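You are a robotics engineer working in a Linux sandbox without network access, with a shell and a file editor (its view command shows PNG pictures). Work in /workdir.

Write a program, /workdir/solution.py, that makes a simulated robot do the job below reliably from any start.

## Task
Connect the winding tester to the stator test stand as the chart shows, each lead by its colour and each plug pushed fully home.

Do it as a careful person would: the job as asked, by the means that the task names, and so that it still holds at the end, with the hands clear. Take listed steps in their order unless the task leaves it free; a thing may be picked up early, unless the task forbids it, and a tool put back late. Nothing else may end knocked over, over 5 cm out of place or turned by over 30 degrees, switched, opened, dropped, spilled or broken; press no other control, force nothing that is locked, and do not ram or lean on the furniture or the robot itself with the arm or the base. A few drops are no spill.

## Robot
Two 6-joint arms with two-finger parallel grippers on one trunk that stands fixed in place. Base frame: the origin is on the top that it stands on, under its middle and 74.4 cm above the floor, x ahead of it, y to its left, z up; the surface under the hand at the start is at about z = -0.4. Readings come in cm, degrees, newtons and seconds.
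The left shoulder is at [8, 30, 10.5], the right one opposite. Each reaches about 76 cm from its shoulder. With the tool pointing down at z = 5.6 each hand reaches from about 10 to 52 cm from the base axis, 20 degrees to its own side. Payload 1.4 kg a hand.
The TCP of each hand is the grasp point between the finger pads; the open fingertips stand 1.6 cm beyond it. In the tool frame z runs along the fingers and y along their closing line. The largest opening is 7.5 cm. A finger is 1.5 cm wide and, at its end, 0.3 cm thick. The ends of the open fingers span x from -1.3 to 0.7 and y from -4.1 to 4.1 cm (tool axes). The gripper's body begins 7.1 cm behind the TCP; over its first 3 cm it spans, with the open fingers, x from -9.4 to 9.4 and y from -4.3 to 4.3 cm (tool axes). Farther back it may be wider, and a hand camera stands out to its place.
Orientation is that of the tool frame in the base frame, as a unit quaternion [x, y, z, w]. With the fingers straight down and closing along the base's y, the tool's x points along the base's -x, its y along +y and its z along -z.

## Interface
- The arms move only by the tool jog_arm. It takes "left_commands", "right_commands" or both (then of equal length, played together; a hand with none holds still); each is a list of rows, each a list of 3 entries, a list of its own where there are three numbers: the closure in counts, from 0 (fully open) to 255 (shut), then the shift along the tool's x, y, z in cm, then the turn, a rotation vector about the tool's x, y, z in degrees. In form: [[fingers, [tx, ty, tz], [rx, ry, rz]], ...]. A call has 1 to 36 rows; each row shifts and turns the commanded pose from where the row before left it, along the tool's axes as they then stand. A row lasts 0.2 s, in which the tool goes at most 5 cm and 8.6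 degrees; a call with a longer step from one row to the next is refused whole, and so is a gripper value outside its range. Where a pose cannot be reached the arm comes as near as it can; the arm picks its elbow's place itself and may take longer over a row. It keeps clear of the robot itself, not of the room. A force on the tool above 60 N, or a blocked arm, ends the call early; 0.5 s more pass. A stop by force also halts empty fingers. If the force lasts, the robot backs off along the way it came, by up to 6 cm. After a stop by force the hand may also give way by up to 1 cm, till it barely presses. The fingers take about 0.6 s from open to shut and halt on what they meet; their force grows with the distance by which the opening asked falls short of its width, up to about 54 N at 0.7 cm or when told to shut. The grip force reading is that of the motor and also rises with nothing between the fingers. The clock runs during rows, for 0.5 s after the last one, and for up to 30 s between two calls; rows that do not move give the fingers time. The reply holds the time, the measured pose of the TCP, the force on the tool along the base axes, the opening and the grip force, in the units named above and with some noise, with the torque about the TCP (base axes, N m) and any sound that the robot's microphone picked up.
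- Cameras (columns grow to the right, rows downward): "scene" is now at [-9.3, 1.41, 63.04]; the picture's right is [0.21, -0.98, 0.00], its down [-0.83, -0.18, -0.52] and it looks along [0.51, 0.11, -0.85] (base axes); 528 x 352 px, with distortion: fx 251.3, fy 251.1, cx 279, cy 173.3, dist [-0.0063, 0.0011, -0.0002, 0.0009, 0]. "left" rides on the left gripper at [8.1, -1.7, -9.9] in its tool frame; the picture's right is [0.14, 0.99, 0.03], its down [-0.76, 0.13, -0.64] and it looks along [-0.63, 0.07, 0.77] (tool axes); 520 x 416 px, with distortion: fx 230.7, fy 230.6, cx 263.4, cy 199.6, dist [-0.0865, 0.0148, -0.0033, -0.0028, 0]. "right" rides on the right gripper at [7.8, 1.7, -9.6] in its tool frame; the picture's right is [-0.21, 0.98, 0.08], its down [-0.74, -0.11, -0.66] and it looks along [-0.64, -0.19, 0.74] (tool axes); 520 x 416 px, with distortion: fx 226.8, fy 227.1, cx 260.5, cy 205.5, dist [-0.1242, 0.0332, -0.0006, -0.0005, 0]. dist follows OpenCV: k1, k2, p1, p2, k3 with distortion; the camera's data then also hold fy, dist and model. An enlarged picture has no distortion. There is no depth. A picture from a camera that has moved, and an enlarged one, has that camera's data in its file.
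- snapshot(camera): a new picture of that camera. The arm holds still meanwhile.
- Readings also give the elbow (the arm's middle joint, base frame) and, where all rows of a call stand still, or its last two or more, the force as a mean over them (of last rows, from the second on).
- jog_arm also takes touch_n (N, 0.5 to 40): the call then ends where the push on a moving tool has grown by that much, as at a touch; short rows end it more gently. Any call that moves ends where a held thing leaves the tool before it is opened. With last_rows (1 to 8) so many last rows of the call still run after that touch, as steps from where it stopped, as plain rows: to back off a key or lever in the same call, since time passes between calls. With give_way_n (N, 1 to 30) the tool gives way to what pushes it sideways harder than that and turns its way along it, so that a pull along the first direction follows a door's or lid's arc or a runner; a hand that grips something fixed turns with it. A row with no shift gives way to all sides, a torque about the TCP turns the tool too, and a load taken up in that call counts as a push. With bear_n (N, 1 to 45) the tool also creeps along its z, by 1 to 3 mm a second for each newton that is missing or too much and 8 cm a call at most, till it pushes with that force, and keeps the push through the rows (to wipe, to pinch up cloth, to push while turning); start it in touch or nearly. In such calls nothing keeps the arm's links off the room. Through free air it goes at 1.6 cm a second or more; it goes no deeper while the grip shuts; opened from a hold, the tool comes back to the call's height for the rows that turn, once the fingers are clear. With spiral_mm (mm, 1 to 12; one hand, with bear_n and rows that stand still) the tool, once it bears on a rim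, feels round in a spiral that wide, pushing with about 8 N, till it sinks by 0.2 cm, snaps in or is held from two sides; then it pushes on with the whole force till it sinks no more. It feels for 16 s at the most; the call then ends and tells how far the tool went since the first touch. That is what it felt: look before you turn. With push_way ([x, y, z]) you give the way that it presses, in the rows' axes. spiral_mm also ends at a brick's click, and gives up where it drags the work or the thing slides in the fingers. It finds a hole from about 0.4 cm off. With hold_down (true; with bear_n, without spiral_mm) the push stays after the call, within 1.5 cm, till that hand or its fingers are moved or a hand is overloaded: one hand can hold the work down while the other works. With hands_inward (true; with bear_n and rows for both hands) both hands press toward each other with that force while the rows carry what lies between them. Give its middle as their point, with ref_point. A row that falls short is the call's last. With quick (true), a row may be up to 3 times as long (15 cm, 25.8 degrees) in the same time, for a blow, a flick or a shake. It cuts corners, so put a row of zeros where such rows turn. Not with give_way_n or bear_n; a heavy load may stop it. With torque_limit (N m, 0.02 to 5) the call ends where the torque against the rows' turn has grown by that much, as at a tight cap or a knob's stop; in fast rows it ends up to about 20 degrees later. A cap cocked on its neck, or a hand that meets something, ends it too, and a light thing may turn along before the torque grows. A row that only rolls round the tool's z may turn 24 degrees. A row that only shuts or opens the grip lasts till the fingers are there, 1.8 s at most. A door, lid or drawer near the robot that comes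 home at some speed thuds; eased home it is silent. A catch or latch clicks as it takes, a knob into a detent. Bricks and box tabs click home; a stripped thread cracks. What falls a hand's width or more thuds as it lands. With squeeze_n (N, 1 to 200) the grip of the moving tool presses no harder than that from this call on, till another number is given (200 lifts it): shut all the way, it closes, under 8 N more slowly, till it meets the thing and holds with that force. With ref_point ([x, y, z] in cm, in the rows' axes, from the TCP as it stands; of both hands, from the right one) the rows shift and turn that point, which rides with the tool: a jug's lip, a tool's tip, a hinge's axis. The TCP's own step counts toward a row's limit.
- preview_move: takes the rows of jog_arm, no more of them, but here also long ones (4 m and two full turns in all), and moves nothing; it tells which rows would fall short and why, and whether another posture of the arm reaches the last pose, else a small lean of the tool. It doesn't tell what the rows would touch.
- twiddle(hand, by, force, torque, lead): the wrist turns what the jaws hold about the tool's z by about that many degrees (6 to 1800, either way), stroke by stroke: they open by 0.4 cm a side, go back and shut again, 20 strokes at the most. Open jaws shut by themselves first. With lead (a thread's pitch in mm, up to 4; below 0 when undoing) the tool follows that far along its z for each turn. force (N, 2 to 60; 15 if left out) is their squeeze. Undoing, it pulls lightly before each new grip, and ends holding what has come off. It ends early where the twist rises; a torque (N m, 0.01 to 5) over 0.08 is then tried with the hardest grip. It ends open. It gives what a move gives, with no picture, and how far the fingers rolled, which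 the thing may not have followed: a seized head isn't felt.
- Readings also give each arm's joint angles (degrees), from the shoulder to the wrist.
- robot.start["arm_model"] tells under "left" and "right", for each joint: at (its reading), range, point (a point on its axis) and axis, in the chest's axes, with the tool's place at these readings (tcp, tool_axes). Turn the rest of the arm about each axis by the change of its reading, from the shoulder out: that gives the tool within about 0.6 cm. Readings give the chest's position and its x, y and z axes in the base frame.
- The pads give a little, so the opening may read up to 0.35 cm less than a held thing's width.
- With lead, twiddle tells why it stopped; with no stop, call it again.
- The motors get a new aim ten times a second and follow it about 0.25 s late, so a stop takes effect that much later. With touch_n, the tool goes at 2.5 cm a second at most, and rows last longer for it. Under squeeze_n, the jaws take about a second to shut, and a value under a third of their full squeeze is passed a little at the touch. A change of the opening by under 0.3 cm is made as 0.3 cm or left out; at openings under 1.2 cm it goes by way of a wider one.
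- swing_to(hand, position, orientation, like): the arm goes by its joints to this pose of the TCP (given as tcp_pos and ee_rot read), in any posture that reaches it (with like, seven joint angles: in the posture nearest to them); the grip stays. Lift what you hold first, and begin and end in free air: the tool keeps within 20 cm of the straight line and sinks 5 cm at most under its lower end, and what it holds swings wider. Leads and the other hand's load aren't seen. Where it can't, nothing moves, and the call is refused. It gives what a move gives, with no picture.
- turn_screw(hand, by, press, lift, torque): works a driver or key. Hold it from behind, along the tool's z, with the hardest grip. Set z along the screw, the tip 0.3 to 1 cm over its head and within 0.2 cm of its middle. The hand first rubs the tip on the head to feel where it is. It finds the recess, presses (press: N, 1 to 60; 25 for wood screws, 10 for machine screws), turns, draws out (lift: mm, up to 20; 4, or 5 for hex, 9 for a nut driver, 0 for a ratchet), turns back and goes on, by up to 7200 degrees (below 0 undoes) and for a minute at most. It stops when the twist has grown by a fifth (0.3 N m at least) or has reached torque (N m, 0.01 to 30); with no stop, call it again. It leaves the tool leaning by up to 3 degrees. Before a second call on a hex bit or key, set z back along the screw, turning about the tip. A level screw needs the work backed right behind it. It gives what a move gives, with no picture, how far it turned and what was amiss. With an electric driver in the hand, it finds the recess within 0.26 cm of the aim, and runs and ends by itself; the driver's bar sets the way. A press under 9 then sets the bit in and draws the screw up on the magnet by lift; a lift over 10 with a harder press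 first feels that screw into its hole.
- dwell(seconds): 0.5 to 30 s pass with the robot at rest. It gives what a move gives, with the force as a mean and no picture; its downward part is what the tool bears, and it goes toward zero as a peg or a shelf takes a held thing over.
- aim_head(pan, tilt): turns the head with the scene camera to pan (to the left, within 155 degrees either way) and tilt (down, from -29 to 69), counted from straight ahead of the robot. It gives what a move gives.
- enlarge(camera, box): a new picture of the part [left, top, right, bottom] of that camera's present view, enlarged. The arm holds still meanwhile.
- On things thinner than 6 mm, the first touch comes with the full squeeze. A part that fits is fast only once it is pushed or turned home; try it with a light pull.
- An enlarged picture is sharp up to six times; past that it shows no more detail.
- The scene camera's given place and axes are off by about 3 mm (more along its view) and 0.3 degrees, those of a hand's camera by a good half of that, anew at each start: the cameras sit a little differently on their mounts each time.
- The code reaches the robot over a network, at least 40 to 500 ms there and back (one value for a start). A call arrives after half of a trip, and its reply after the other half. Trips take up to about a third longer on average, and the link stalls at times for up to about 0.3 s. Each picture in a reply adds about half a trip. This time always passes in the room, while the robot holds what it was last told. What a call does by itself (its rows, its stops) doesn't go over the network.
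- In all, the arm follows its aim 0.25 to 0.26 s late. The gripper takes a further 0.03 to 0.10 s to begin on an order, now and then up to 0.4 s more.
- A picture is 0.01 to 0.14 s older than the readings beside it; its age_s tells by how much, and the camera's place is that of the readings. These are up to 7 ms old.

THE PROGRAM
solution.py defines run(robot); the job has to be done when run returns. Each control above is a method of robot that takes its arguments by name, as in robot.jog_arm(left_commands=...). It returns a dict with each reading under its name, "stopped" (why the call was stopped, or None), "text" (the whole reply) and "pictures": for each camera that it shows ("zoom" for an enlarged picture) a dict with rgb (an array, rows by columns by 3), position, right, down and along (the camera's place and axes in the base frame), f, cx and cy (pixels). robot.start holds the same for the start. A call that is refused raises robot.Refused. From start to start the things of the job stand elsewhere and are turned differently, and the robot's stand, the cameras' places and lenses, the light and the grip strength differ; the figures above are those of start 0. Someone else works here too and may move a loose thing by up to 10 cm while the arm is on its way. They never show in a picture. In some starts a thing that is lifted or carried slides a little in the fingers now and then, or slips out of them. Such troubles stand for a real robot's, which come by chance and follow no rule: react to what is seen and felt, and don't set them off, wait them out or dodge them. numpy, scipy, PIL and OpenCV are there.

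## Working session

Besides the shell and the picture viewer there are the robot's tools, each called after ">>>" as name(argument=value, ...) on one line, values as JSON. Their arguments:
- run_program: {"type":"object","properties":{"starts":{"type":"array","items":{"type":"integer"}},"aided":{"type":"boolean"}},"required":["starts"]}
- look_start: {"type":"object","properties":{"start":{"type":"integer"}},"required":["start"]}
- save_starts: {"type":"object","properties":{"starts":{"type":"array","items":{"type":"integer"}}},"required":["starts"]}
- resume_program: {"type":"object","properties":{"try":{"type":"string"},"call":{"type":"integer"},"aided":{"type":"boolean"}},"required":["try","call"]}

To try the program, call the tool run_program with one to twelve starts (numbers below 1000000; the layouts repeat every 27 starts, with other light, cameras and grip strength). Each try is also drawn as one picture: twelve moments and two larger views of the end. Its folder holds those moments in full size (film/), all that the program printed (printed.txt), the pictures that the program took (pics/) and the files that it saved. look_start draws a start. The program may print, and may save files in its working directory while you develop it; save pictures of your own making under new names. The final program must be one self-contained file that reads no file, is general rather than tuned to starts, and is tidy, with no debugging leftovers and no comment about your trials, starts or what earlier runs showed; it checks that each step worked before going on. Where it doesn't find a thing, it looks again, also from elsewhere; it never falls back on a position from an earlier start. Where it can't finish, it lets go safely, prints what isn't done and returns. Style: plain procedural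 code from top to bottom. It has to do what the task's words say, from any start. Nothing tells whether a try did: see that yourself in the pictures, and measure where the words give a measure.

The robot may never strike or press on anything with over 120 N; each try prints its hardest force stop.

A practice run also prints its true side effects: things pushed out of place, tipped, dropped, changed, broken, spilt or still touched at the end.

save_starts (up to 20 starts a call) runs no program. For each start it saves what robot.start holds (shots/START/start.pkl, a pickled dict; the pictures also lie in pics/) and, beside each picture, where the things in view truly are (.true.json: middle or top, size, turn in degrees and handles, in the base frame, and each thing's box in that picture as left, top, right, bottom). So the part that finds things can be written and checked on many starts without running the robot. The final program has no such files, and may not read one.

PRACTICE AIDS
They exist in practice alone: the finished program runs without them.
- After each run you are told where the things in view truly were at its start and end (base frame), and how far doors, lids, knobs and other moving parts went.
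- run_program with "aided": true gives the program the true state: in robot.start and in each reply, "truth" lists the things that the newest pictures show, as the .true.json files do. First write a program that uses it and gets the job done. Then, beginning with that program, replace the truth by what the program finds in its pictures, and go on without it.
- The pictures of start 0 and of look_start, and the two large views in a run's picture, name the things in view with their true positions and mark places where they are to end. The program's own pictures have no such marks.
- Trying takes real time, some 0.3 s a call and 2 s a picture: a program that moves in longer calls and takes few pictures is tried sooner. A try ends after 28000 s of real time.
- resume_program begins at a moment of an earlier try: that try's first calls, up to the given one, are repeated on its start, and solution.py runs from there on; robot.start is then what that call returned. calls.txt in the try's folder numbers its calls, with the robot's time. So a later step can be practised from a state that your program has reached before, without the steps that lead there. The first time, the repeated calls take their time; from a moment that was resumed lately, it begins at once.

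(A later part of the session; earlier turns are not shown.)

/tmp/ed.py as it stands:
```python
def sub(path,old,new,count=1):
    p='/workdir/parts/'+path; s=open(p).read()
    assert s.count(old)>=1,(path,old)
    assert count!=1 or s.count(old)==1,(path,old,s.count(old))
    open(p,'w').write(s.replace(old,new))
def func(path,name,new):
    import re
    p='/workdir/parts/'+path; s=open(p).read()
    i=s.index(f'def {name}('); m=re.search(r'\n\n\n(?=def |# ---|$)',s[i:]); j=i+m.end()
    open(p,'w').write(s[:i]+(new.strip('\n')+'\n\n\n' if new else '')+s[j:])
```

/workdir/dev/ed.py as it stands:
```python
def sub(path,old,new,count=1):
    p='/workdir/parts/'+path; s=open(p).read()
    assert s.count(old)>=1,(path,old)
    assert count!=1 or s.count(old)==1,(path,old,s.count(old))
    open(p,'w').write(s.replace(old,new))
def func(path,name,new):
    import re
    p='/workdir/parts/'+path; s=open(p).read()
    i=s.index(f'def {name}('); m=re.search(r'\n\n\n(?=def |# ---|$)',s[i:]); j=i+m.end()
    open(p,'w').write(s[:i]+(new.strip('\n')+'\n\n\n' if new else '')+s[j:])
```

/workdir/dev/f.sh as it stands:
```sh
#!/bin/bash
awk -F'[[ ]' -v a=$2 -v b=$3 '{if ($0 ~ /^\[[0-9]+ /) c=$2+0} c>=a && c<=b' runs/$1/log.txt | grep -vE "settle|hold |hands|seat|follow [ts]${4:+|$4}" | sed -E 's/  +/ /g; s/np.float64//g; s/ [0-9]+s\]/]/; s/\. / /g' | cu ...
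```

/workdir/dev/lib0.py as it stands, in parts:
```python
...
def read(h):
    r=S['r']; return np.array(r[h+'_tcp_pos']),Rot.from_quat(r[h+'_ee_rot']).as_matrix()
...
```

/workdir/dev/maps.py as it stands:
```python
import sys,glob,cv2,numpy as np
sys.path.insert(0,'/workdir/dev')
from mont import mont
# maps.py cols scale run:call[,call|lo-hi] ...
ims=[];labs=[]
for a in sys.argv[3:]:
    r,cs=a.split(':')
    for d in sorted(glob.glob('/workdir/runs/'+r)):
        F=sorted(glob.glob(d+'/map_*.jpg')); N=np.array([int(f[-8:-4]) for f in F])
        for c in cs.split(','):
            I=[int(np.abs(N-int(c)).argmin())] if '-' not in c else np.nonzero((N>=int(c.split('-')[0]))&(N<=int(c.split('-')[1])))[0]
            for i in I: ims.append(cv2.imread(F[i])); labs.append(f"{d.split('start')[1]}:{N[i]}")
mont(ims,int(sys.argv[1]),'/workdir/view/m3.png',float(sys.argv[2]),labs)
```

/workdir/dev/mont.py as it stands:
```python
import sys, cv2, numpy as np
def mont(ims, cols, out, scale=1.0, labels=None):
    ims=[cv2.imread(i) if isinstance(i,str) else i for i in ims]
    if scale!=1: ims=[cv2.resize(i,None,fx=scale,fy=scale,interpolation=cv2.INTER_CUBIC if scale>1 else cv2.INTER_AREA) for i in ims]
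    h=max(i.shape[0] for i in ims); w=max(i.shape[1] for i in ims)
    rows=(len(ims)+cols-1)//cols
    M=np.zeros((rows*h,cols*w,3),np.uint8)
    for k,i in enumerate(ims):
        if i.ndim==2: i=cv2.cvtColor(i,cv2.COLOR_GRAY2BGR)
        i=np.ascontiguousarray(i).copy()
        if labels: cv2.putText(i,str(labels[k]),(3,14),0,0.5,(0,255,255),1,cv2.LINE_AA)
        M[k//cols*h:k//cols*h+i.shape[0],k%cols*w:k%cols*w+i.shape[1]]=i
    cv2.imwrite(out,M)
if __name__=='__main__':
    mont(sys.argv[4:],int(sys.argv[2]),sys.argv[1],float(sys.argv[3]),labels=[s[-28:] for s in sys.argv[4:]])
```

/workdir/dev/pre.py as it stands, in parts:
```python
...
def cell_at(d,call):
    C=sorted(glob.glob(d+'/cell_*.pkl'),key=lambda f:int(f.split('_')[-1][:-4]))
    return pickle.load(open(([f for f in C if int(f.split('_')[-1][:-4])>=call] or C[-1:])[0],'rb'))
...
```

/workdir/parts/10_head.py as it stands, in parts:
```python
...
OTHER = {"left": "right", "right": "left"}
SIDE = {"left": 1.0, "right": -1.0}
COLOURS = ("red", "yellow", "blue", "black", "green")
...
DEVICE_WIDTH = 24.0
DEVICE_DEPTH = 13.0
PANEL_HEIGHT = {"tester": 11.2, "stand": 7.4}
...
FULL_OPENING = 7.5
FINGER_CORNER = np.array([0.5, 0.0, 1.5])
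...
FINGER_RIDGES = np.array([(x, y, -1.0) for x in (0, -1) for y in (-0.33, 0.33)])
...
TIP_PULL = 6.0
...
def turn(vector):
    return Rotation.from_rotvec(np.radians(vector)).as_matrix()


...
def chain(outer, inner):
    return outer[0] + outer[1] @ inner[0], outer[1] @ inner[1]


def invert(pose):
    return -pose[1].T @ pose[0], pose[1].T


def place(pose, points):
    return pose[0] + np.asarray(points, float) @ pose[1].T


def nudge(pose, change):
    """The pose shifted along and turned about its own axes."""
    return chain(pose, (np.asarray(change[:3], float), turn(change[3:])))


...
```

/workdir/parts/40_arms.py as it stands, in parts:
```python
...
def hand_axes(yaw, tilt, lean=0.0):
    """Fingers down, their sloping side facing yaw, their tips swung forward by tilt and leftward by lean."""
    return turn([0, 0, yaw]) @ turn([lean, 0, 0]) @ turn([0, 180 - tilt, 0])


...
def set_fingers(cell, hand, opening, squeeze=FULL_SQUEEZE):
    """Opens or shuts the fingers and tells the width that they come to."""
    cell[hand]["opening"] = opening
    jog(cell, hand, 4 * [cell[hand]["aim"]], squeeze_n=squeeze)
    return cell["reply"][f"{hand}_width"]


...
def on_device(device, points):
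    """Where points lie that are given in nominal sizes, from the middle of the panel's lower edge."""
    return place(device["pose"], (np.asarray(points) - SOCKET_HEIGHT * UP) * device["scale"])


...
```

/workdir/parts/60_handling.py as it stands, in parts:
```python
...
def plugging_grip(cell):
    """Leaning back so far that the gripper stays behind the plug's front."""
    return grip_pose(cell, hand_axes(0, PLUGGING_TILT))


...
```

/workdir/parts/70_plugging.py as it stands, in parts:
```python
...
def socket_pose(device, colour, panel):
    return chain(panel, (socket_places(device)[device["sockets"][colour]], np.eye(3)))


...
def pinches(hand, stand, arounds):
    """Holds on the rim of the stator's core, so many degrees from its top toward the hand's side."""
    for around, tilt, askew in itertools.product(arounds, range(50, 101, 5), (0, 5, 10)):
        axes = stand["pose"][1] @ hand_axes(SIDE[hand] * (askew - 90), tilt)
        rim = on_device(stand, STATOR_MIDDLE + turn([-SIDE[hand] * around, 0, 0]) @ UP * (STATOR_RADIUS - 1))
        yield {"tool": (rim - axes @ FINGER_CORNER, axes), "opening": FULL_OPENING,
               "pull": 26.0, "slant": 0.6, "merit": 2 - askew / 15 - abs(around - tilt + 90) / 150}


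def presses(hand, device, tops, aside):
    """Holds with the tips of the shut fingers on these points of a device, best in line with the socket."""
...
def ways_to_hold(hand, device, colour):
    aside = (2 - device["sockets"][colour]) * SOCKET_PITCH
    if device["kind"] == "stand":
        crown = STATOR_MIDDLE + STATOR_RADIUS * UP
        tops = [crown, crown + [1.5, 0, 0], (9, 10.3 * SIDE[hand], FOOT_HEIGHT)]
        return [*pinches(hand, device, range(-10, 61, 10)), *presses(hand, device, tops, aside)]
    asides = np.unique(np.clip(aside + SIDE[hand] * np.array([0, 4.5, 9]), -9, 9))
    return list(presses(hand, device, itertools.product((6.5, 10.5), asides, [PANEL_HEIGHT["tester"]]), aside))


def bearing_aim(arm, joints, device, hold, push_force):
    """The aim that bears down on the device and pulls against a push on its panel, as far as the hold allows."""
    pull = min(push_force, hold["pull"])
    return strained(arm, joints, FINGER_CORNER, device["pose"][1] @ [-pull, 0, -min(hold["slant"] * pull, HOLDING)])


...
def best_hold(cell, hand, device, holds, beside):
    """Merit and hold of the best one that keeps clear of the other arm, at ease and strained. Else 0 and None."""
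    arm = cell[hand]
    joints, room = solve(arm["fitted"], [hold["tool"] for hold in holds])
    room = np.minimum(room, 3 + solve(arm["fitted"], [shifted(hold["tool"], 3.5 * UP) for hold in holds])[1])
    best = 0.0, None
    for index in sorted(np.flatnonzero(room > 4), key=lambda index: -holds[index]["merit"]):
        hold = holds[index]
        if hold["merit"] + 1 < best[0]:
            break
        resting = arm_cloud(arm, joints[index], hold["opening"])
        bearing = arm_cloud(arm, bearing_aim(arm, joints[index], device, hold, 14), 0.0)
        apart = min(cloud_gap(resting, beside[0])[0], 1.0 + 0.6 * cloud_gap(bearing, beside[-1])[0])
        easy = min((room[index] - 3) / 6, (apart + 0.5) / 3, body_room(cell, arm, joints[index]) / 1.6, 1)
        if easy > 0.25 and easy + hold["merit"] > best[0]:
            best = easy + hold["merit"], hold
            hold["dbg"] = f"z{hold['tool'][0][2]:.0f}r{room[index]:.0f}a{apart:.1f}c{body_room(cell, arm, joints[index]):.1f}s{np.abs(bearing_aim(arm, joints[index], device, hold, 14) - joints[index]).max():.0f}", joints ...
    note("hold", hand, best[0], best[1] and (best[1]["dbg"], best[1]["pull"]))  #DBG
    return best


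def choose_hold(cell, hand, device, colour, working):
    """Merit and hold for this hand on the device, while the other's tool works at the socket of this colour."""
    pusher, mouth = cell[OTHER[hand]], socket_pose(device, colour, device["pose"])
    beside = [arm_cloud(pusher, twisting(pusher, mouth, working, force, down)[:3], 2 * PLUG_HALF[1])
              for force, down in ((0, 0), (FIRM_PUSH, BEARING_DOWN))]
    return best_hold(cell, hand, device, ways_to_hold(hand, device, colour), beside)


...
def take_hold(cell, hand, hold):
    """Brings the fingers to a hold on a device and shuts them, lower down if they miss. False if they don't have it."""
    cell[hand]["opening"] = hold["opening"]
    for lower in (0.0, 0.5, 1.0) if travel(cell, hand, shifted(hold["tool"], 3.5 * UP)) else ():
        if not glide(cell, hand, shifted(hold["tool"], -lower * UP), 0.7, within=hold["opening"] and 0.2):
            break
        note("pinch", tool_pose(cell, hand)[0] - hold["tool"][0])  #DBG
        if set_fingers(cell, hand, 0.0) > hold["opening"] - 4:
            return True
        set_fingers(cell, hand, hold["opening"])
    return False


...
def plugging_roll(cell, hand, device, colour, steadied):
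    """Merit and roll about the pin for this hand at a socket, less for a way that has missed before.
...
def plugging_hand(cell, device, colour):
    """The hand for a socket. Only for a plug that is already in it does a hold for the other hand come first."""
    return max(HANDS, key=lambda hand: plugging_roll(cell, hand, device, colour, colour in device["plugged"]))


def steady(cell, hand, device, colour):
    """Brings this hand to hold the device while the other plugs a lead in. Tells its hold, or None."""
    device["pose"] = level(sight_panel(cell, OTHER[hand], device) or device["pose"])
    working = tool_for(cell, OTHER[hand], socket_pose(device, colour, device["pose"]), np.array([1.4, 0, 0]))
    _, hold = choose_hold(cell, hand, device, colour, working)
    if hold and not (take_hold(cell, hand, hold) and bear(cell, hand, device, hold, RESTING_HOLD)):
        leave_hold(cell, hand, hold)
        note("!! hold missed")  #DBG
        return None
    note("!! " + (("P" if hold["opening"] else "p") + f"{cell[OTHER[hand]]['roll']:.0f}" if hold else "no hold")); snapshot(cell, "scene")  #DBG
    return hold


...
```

View /workdir/view/m3.png

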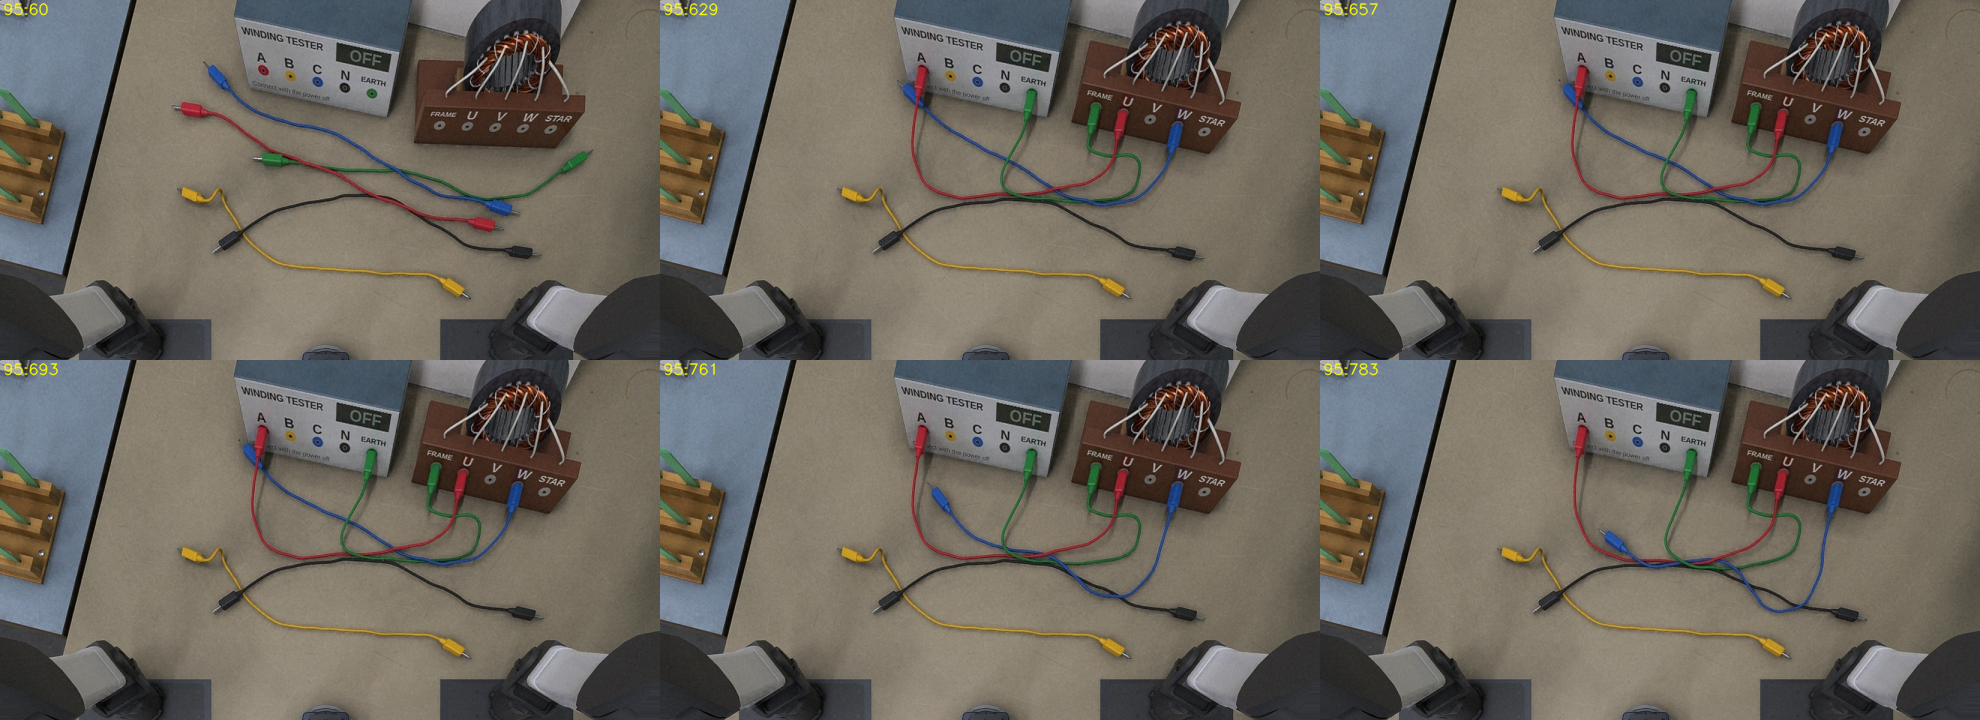

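```bash
cd /workdir && bash dev/f.sh 049_start93 985 1135 "drive|travel|locate|match|camera" | cut -c1-150 | grep -v "^\[[0-9]*\] panel"
```

```text
[986] pivot 0.86 21.56 pad [-0.4 0.19 -0.43] grip 4.10 1.30
[988] parted 1.52 1.57 0.10
[989] rel [ 0.25 0 -0 ] 40.37 [-0.9, -0.5, 2.4]
[990] held yellow [ 0.16 -0.08 -0.13] 0.78 [ 0.55 0 -0.25]
[990] pitch -1.90 2.56 6.17
[990] sits True 0.52 -0.23 -1.27
[1001] held yellow [ 0.1 -0.04 -0.01] 0.86 [ 0.42 -0.01 -0.22]
[1001] pitch 3.60 4.61 24.54
[1001] sits True 0.47 -0.24 2.33
[1006] line [-0.12 0.12 -0.69]
[1008] line [-0.06 -0.09 -0.12]
[1009] FED yellow tester left [-0.85 0 0.1 ]
[1012] PUSH yellow tester 5 [-0.22 -0.08 0.7 ] [ 1.66 -0.4 -2.79] [-2.2 -4.3 3.8] first [-0.23 -0.02 -0.44]
[1012] !! slid 5 1.60
[1013] miss stuck 5
[1016] pinch [-0.39 0.21 0.56]
[1018] bear 3.00 [-1.08 -0.01 -0.43] [1.3, 0.7, 22.7]
[1018] !! p-0
[1022] line [-0.22 0.02 -0.53]
[1024] line [ 0.06 0.03 -0.24]
[1026] line [ 0.12 -0.01 -0.03]
[1027] FED yellow tester left [-0.85 0 0.1 ]
[1029] bear 5.00 [-1.13 0.05 -0.41] [1.9, 0.2, 21.4]
[1031] PUSH yellow tester 5 [-0.2 -0.15 -1.13] [ 0.48 -0.02 -2.21] [-1.4 -0.9 2.7] first [-0.23 -0 -0.44]
[1033] bear 3.00 [-0.98 -0.05 -0.45] [1.4, 1.7, 22.9]
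[1034] miss slipped 5
[1036] line [-0.46 -0.1 -0.12]
[1038] line [ 0.28 0.1 -0.03]
[1039] FED yellow tester left [-0.85 0 0.1 ]
[1041] bear 5.00 [-1.03 -0.02 -0.43] [4.5, -0.5, 22.7]
[1043] PUSH yellow tester 5 [ 0.08 -0.01 0.33] [ 1.29 0.11 -5.95] [-1 -3.4 7.4] first [-0.15 0.01 0.2 ]
[1045] PUSH yellow tester 5 [ 0.23 -0 0.32] [ 1.43 0.19 -6.06] [-0.2 -2.3 7.6] first [-0.15 0.01 0.2 ]
[1045] !! slid 5 2.40
[1047] bear 3.00 [-0.38 -0.39 -0.48] [-2.6, -3.5, 21.1]
[1048] miss stuck 5
[1050] line [-1.98 -2.08 0.1 ]
[1052] line [ 0.68 1.98 -0.97]
[1054] line [ 0.96 -0.11 0.28]
[1056] line [0.62 0.1 0.49]
[1057] FED yellow tester left [-0.85 0.1 0.05]
[1059] bear 5.00 [-0.43 -0.36 -0.43] [0.8, -3.1, 21.0]
[1061] PUSH yellow tester 5 [-0.2 -0.06 -1.13] [ 0.36 0.03 -1.19] [-1.4 0.6 1.6] first [-0.19 0.16 -0.3 ]
[1063] bear 3.00 [-0.35 -0.42 -0.46] [-2.6, -2.3, 19.9]
[1064] miss slipped 5
[1066] line [-0.25 -0.12 0.05]
[1067] FED yellow tester left [-0.85 0 0.24]
[1069] bear 5.00 [-0.4 -0.4 -0.43] [0.0, -3.5, 21.2]
[1071] PUSH yellow tester 5 [ 0.24 -0 0.29] [ 1.28 -0.13 -5.24] [-0.4 -2.1 6.1] first [ 0.15 -0.02 0.3 ]
[1073] PUSH yellow tester 5 [ 0.33 -0.01 0.29] [ 0.87 -0.09 -3.34] [-0.9 -0.7 3.9] first [ 0.15 -0.02 0.3 ]
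[1073] !! slid 5 1.80
[1075] bear 3.00 [ 0.21 -0.61 -0.45] [4.5, 0.6, 22.9]
[1076] miss stuck 5
[1078] line [-1.65 -1.27 0.09]
[1080] line [ 0.7 1.05 -0.5 ]
[1082] line [ 0.88 -0 0.35]
[1084] line [ 0.09 0.17 -0.04]
[1085] FED yellow tester left [-0.85 0 -0.03]
[1087] bear 5.00 [ 0.14 -0.59 -0.44] [-0.3, -4.2, 21.0]
[1089] PUSH yellow tester 5 [-0.22 -0.49 -1.81] [ 0.24 -0.04 -0.66] [-2.2 1.6 0.4] first [-0.19 0.1 -0.39]
[1091] bear 3.00 [ 0.22 -0.64 -0.46] [2.1, -2.5, 21.8]
[1092] miss slipped 5
[1094] line [-0.05 -0.04 0.22]
[1096] line [0.18 0.09 0.03]
[1097] FED yellow tester left [-0.85 -0.1 0.1 ]
[1099] bear 5.00 [ 0.14 -0.59 -0.43] [0.6, -4.9, 20.7]
[1101] PUSH yellow tester 5 [ 0.33 -0.02 0.29] [ 0.46 -0.09 -1.8 ] [-1.1 -0.9 2 ] first [-0.12 0.01 0.2 ]
[1103] PUSH yellow tester 5 [ 0.85 -0 0.26] [ 0.17 -0.01 -0.52] [-1.6 -0.7 0.6] first [-0.12 0.01 0.2 ]
[1105] PUSH yellow tester 5 [ 0.89 -0.01 0.17] [-0.06 0.01 0 ] [-1.8 0.6 0.2] first [-0.12 0.01 0.2 ]
[1106] bear 7.00 [ 0.18 -0.62 -0.42] [3.8, -2.9, 21.4]
[1108] PUSH yellow tester 7 [ 0.95 -0.01 0.16] [ 0.14 -0.04 -0.44] [-1.7 0.2 0.8] first [-0.12 0.01 0.2 ]
[1110] PUSH yellow tester 7 [ 0.97 -0.01 0.16] [ 0 -0.01 -0.07] [-1.7 0.3 0.6] first [-0.12 0.01 0.2 ]
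[1112] PUSH yellow tester 9 [0.98 0.01 0.14] [ 0.55 -0.13 -2.24] [-1.1 -0.2 2 ] first [-0.12 0.01 0.2 ]
[1114] PUSH yellow tester 11 [ 1.04 -0.01 0.12] [-0 -0.03 -0.04] [-2.1 0.6 0.5] first [-0.12 0.01 0.2 ]
[1115] SAYS heard: snap
[1116] PUSH yellow tester 11 [1.41 0 0.12] [ 0.49 -0.09 -1.91] [-0.8 -1.2 1.4] first [-0.12 0.01 0.2 ]
[1116] SNAP yellow tester 11x8
[1120] bear 5.00 [ 0.44 -0.67 -0.41] [5.2, -1.8, 22.7]
[1122] bear 3.00 [ 0.54 -0.71 -0.46] [-1.8, -3.6, 20.5]
[1127] PLUGGED yellow tester True
```

```bash
cd /workdir && bash dev/f.sh 049_start93 475 740 "drive|travel|line|bear" | cut -c1-150 | grep -E "held|sits|PUSH|pitch|rel|slid" 
```

```text
[488] rel [-0.13 -0 0.2 ] 39.72 [0.6, 0.1, 0.2]
[489] held red [-0.37 -0.11 -0.07] 0.29 [ 0.7 0.21 -0.09]
[489] pitch 2.90 2.94 16.55
[489] sits True 0.75 -0.13 4.18
[502] held red [ 1 -0.08 0.27] 0.62 [-0.25 0.17 -0.4 ]
[502] pitch 3.10 0.41 0.29
[502] sits True -0.25 -0.40 4.18
[523] PUSH red stand 5 [ 0.28 -0.44 -0.43] [ 0.16 -0.03 -0.29] [28 0.7 -0.2] first [ 0.3 -0 -0.01]
[533] PUSH red stand 5 [ 0.27 -0.32 -0.5 ] [ 0.12 -0.04 -0.14] [28.1 0.5 -0.3] first [ 0.29 0.06 -0.08]
[543] PUSH red stand 5 [ 0.28 -0.57 -0.55] [ 0.16 -0.01 -0.18] [28.3 0.8 -0.2] first [ 0.31 -0.11 -0.03]
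[553] PUSH red stand 5 [ 0.27 -0.34 -0.38] [0.15 0 0.02] [28.1 0.7 -0.5] first [0.28 0.09 0.04]
[563] PUSH red stand 5 [ 0.28 -0.23 -0.74] [ 0.13 -0.03 -0.21] [28 0.9 -0.3] first [ 0.3 0.19 -0.2 ]
[573] PUSH red stand 5 [ 0.29 -0.26 -0.34] [ 0.06 -0.03 0.21] [28.1 0.3 -0.8] first [ 0.27 0.2 -0.01]
[585] PUSH red stand 5 [ 0.29 -0.39 -0.1 ] [ 0.11 -0.03 0.21] [28.4 0.6 -0.7] first [ 0.27 -0.03 0.29]
[595] PUSH red stand 5 [ 0.27 -0.37 -0.77] [ 0.13 -0.01 -0.07] [28.5 0.8 -0.6] first [ 0.3 0.09 -0.29]
[605] PUSH red stand 5 [ 0.28 -0.34 0.1 ] [ 0.1 -0.07 0.09] [28.6 0.5 -0.5] first [0.26 0.03 0.52]
[615] PUSH red stand 5 [ 0.28 -0.35 0.08] [ 0.13 -0.04 0.1 ] [28.1 0.5 -0.5] first [0.27 0.02 0.55]
[660] rel [-0.64 0.28 0.25] 39.55 [-4.8, -2.7, -0.8]
[672] held red [ 0.21 0.04 -0.11] 0.66 [-0.37 0.07 0.03]
[672] pitch -0.00 11.44 11.30
[672] sits True -0.37 0.03 1.45
[686] PUSH red stand 5 [ 0.48 -0.05 0.05] [ 0.99 -0.31 -1.43] [-1.1 -1.3 0.4] first [ 0.38 -0.07 0.04]
[686] !! slid 5 0.90
[697] PUSH red stand 5 [ 0.47 -0.04 0.07] [ 0.94 -0.29 -1.45] [-1.3 -1.5 0.3] first [ 0.34 -0.03 0.05]
[697] !! slid 5 0.80
[708] PUSH red stand 5 [ 0.51 -0.02 0.07] [ 1.09 -0.46 -1.52] [-1.1 -1.4 0.4] first [ 0.44 -0.04 0.03]
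[708] !! slid 5 1.00
[719] PUSH red stand 5 [ 0.54 -0.03 0.08] [ 0.89 -0.26 -1.14] [-1.1 -1.5 0.5] first [ 0.35 -0.03 0.06]
[719] !! slid 5 0.80
[732] PUSH red stand 5 [ 0.55 -0.02 0.08] [ 0.85 -0 -1.65] [-0.9 -1.6 1.1] first [ 0.19 0 -0.06]
[732] !! slid 5 0.70
```

```bash
cd /workdir && bash dev/f.sh 049_start93 1005 1018 | cut -c1-150;  bash dev/f.sh 049_start93 1037 1046 | cut -c1-150; bash dev/f.sh 049_start93 682 687 | cut -c1-150; grep -E "^\[(1014|1015|676|675|510|50[5-9]) " runs/049_start93/log.txt | grep -E "hold " | cut -c1-200; python3 dev/maps.py 3 0.6 049_start93:452,648,758,960,1139,1654
```

```text
[1005] drive l 8 q [ 34 10 121 12 102 19.] lead [-0.38 0.83 -1.3 1.27 -0.69 -0.6 ] tcp [40.67, 9.16, 3.84] F [-4.5, 2.4, -0.8] w 1.20
[1006] line [-0.12 0.12 -0.69]
[1007] drive l 7 q [ 34 9 119 13 102 19.] lead [-0.58 0.92 -1.34 1.31 -0.7 -0.53] tcp [40.68, 8.93, 4.44] F [-5.7, 1.7, -1.8] w 1.20
[1008] line [-0.06 -0.09 -0.12]
[1009] drive l 7 q [ 33 12 117 15 101 18.] lead [-0.57 0.84 -1.52 0.06 -0.3 -0.66] tcp [41.47, 8.94, 4.11] F [-6.1, 4.0, 0.3] w 1.20
[1009] FED yellow tester left [-0.85 0 0.1 ]
[1011] drive l 27 q [ 33 10 120 6 102 19.] lead [ 0.2 0.8 -1.69 -0.46 1.79 -0.54] tcp [42.99, 8.49, 4.94] F [-5.7, 4.6, 0.1] w 1.20
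[1012] PUSH yellow tester 5 [-0.22 -0.08 0.7 ] [ 1.66 -0.4 -2.79] [-2.2 -4.3 3.8] first [-0.23 -0.02 -0.44]
[1012] !! slid 5 1.60
[1013] drive l 2 q [ 33 10 120 6 102 19.] lead [-0.05 0.62 0.05 0.49 -0.1 0 ] tcp [42.96, 8.54, 4.9] F [-1.7, 0.9, 0.3] w 1.20
[1013] miss stuck 5
[1014] travel right 0.88 [ 55 71 -56 -15 -15 21.] [54.13 -2.29 14.4 ]
[1015] drive r 20 q [25 45 43 56 78 23.] lead [-0.23 2.18 -2.48 -0.28 -0.78 0.42] tcp [53.74, -1.66, 14.32] F [-7.0, -3.0, -2.8] w 0.00
[1016] drive r 10 q [25 43 54 48 78 23.] lead [-0.73 -0 0.45 -1.73 -0.14 -0 ] tcp [53.83, -1.85, 11.24] F [8.3, 4.0, 5.5] w 0.00
[1016] pinch [-0.39 0.21 0.56]
[1017] drive r 4 q [25 43 54 48 78 23.] lead [-0.73 -0 0.45 -1.73 -0.14 -0 ] tcp [53.83, -1.85, 11.24] F [8.5, 4.2, 5.5] w 0.00
[1018] drive r 18 q [26 44 55 48 78 22.] lead [-0.19 9.43 4.96 14.47 4.81 -1.87] tcp [53.2, -1.8, 10.27] F [1.3, 0.7, 22.7] w 0.00
[1018] bear 3.00 [-1.08 -0.01 -0.43] [1.3, 0.7, 22.7]
[1018] !! p-0
[1037] drive l 7 q [ 30 13 115 13 97 12.] lead [-0.43 0.99 -1.43 1.3 -0.64 -0.7 ] tcp [43.54, 9.48, 4.56] F [-5.7, 2.7, -1.3] w 1.20
[1038] line [ 0.28 0.1 -0.03]
[1039] drive l 6 q [ 30 14 112 15 97 11.] lead [-0.62 1.63 -1.15 -0.99 -0.58 -0.69] tcp [44.05, 9.33, 4.73] F [-8.7, 3.4, 1.2] w 1.20
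[1039] FED yellow tester left [-0.85 0 0.1 ]
[1041] drive r 2 q [25 44 54 48 78 23.] lead [ 0.36 8.99 5.11 15.38 3.81 -2.02] tcp [53.26, -1.83, 10.26] F [4.5, -0.5, 22.7] w 0.00
[1041] bear 5.00 [-1.03 -0.02 -0.43] [4.5, -0.5, 22.7]
[1042] drive l 27 q [ 29 14 116 6 97 12.] lead [ 0.44 -0.04 -2.26 -0.55 0.75 -0.61] tcp [45.43, 9.32, 4.71] F [-4.3, 4.4, -5.2] w 1.20
[1043] PUSH yellow tester 5 [ 0.08 -0.01 0.33] [ 1.29 0.11 -5.95] [-1 -3.4 7.4] first [-0.15 0.01 0.2 ]
[1044] drive l 26 q [ 26 16 112 8 92 5.] lead [ 0.64 -0.87 -1.01 -2.34 0.05 -0.64] tcp [47.16, 9.86, 4.84] F [-1.8, 2.1, -3.0] w 1.20
[1045] PUSH yellow tester 5 [ 0.23 -0 0.32] [ 1.43 0.19 -6.06] [-0.2 -2.3 7.6] first [-0.15 0.01 0.2 ]
[1045] !! slid 5 2.40
[1046] drive l 2 q [ 26 16 112 8 92 5.] lead [ 0.29 -0.32 -0.56 -1.24 -0.18 -0.28] tcp [47.14, 9.88, 4.79] F [0.9, 1.7, -0.2] w 1.20
[682] line [ 0.12 0.12 -0.01]
[683] drive r 6 q [ 19 -3 133 14 107 22.] lead [-0.45 1.71 -1.58 -1.22 -0.54 -0.32] tcp [39.18, -21.76, 3.93] F [-5.6, -1.6, -0.8] w 1.20
[683] FED red stand right [-0.85 -0 0.1 ]
[685] drive r 27 q [ 20 -1 132 11 109 22.] lead [-0.52 -1.41 -0.37 -4.37 -0.42 -0.06] tcp [40.24, -21.94, 3.89] F [5.4, 3.7, -3.5] w 1.20
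[686] PUSH red stand 5 [ 0.48 -0.05 0.05] [ 0.99 -0.31 -1.43] [-1.1 -1.3 0.4] first [ 0.38 -0.07 0.04]
[686] !! slid 5 0.90
[687] drive r 3 q [ 20 -1 132 12 109 22.] lead [-0.23 0.27 -0.1 -0.17 -0.07 -0 ] tcp [40.13, -21.82, 3.8] F [1.8, 1.0, -0.8] w 1.20
[687] miss stuck 5
[506 899s] hold left 0.48 (('z2r7a0.5c0.4s15', array([ 48.,  64.,  40.,  31., 105.,  37.])), 6.0)
[676 1205s] hold left 0.00 None
[1014 1835s] hold right 1.17 (('z11r21a2.7c4.0s17', array([25., 44., 54., 47., 77., 23.])), 6.0)
```

View /workdir/view/m3.png

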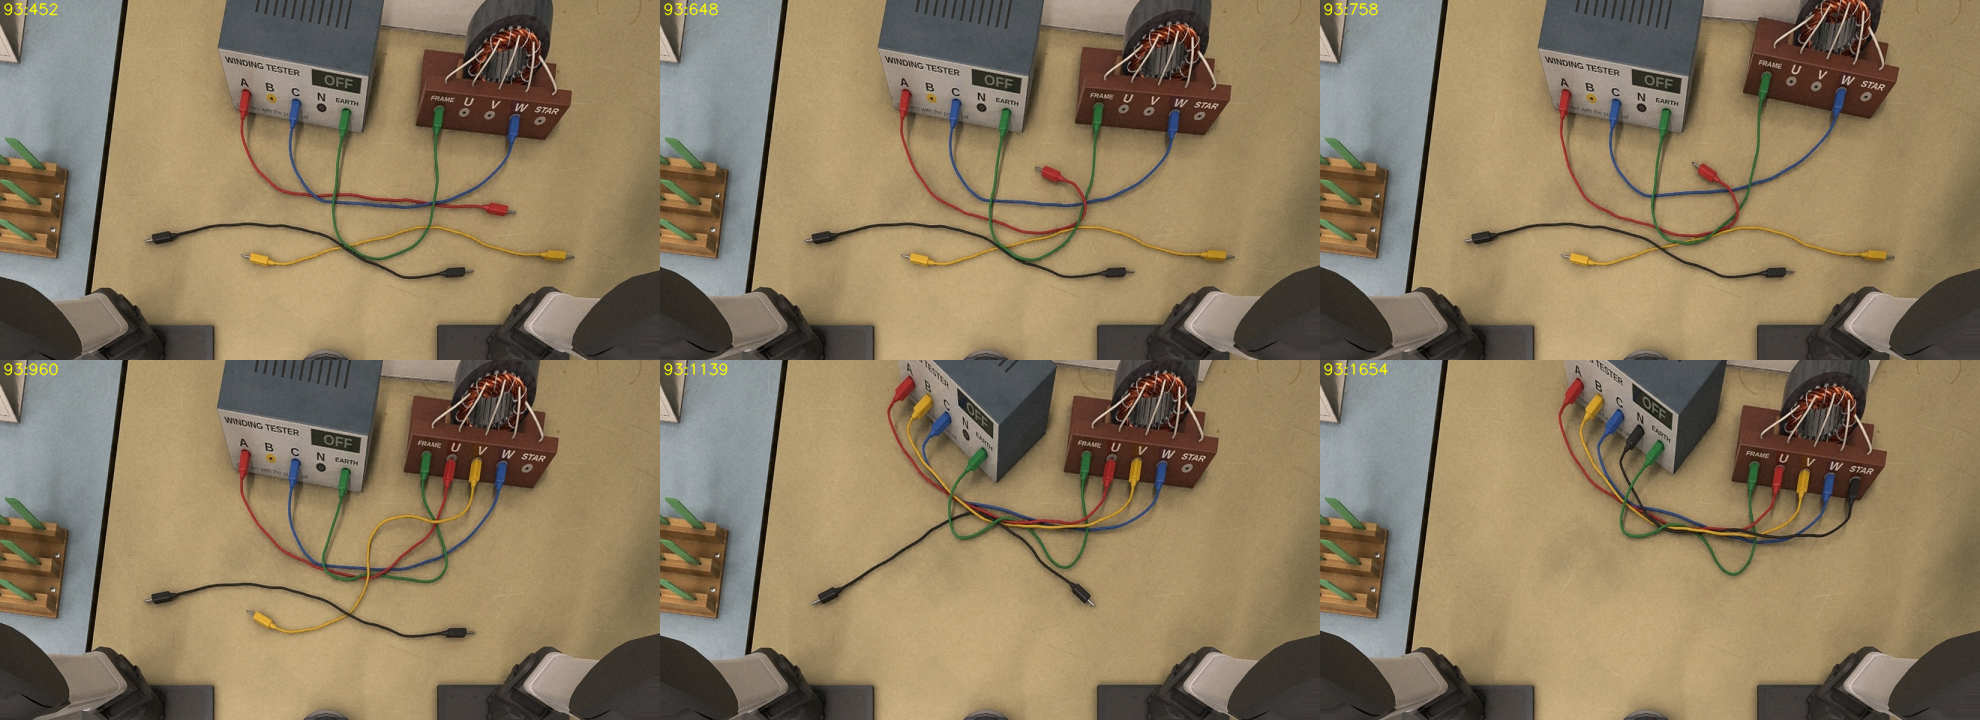

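```bash
cd /workdir && cat > /tmp/e.py <<'E'
exec(open('/workdir/dev/ed.py').read())
f='70_plugging.py'
sub(f,'''        yield {"tool": (rim - axes @ FINGER_CORNER, axes), "opening": FULL_OPENING,
''','''        yield {"tool": (rim - axes @ FINGER_CORNER, axes), "opening": FULL_OPENING, "closing": 0.0,
''')
func(f,'presses','''def presses(hand, device, tops, aside, opening=0.0):
    """Holds with the fingertips on these points of a device, best in line with the socket.

    Fingers that stand apart also keep the device from turning."""
    spins = [0] if opening else range(-60, 61, 20)
    for top, yaw, tilt, spin in itertools.product(tops, range(0, 121, 12), range(10, 81, 7), spins):
        axes = hand_axes(-SIDE[hand] * yaw, tilt) @ turn([0, 0, spin])
        if (FINGER_RIDGES @ axes[2]).min() > 0.1:
            yield {"tool": (on_device(device, top) - axes @ FINGER_CORNER, axes), "opening": opening,
                   "closing": opening, "pull": TIP_PULL, "slant": 10.0,
                   "merit": opening / 14 - 0.6 * axes[2, 2] - abs(top[1] - aside) / 30}
''')
sub(f,'''    asides = np.unique(np.clip(aside + SIDE[hand] * np.array([0, 4.5, 9]), -9, 9))
    return list(presses(hand, device, itertools.product((6.5, 10.5), asides, [PANEL_HEIGHT["tester"]]), aside))
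''','''    holds = []
    for opening, margin in ((0.0, 2.7), (FULL_OPENING, 5.2)):
        asides = np.clip(aside + SIDE[hand] * np.array([0, 4.5, 9]), margin - DEVICE_WIDTH / 2, DEVICE_WIDTH / 2 - margin)
        tops = itertools.product((DEVICE_DEPTH / 2, DEVICE_DEPTH - margin), set(asides), [PANEL_HEIGHT["tester"]])
        holds += presses(hand, device, tops, aside, opening)
    return holds
''')
sub(f,'''0.7, within=hold["opening"] and 0.2):''','''0.7, within=0.2 * (hold["opening"] > hold["closing"])):''')
sub(f,'''        if set_fingers(cell, hand, 0.0) > hold["opening"] - 4:''','''        if set_fingers(cell, hand, hold["closing"]) > hold["opening"] - 4:''')
sub(f,'''bearing_aim(arm, joints[index], device, hold, 14), 0.0)''','''bearing_aim(arm, joints[index], device, hold, 14), hold["closing"])''')
sub(f,'''("P" if hold["opening"] else "p")''','''("W" if hold["closing"] else "P" if hold["opening"] else "p")''')
E
python3 /tmp/e.py; python3 dev/lint.py; cat > /tmp/a.py <<'E'
exec(open('/workdir/dev/pre.py').read())
VERB[0]=False
for d in sorted(glob.glob('runs/04[89]_start*')):
    if not glob.glob(d+'/cell_*'): continue
    cell=cell_at(d,300); dev=cell['devices']['tester']; dev['plugged']={}; dev['misses']=[]
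    out=[]
    for colour in COLOURS:
        hand=plugging_hand(cell,dev,colour); m,roll=plugging_roll(cell,hand,dev,colour,True)
        mouth=socket_pose(dev,colour,dev['pose']); tool=chain(nudge(mouth,[-2,0,0,roll,0,0]),plugging_grip(cell))
        m,h=choose_hold(cell,OTHER[hand],dev,colour,tool)
        out.append(f"{hand[0]}{roll:3.0f} "+((('W' if h['closing'] else 'p')+f"{place(invert(mouth),place(h['tool'],FINGER_CORNER))[1]:3.0f} {h['dbg'][0][3:]:16s}") if h else 'none'))
    print(d[5:],' | '.join(out),flush=True)
E
time python3 /tmp/a.py
```

```text
unused ['run'] dups []
run UNDEFINED {'refusal'}
long ['        asides = np.clip(aside + SIDE[ha', '        if not glide(cell, hand, shifted']
DEV run UNDEFINED {'refusal'}
048_start73 l-15 W -9 r31a2.5c2.1s17   | l -0 W -9 r19a2.2c2.5s17   | l-15 W -7 r18a2.9c2.2s19   | l-15 p -5 r20a2.5c5.8s18   | r 15 W  9 r13a2.1c1.6s17  
048_start76 l-15 W -8 r21a2.7c2.4s17   | l-15 W -8 r14a2.3c1.5s17   | l-15 W -6 r16a2.8c2.3s19   | l -0 p -4 r42a2.4c3.3s18   | r 30 W  8 r33a2.4c1.8s18  
048_start77 l-15 W -8 r37a2.4c1.6s17   | l-15 W -8 r48a2.4c1.9s18   | l -0 p -4 r28a3.2c2.4s17   | l -0 p -4 r24a2.6c3.6s17   | l -0 p -0 r11a3.3c1.9s17  
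048_start82 l-15 W -9 r21a2.3c1.3s17   | l-15 W -9 r42a2.2c1.7s18   | l -0 p -4 r11a2.4c3.1s17   | l -0 p -5 r29a2.4c2.0s17   | r 15 W  9 r13a2.4c1.5s20  
048_start83 l-15 W -8 r20a2.7c1.4s17   | l-15 W -8 r25a3.1c3.3s17   | l-15 W -6 r17a2.5c1.7s15   | l -0 p -4 r16a2.6c4.6s16   | l-15 p -0 r13a2.6c2.4s16  
049_start103 l-15 W -8 r21a2.9c2.0s17   | l -0 W -8 r11a2.2c1.7s16   | l-15 W -6 r16a3.0c2.2s19   | l-15 p -0 r29a2.9c1.6s17   | r 30 W  8 r33a2.4c1.5s18  
049_start87 l-15 W -9 r11a2.9c1.5s15   | l-15 W -9 r31a1.6c2.2s18   | l-15 p -4 r31a2.6c2.5s16   | r 15 W  9 r11a2.6c4.0s20   | r 15 W  9 r19a2.8c2.5s17  
049_start88 l-15 W -8 r12a3.0c1.8s17   | l -0 W -8 r15a2.2c2.5s16   | l-15 W -6 r25a3.1c1.8s16   | l -0 p -4 r25a2.6c5.1s17   | l-15 p  0 r20a2.9c4.1s15  
049_start91 l-30 W -9 r32a2.5c2.9s17   | l-15 W -9 r8a2.3c1.5s17    | l -0 p -4 r27a3.1c1.6s17   | l-15 p -4 r24a2.9c3.1s17   | r 15 W  9 r12a1.6c1.8s16  
049_start93 l-15 W -8 r22a3.3c2.5s15   | l-15 W -8 r10a3.1c2.3s14   | l -0 p -4 r12a2.5c2.4s14   | l -0 p -4 r34a2.8c4.5s17   | r 15 W  8 r21a2.5c1.9s19  
real	9m3.729s
user	8m59.179s
sys	0m1.279s
```

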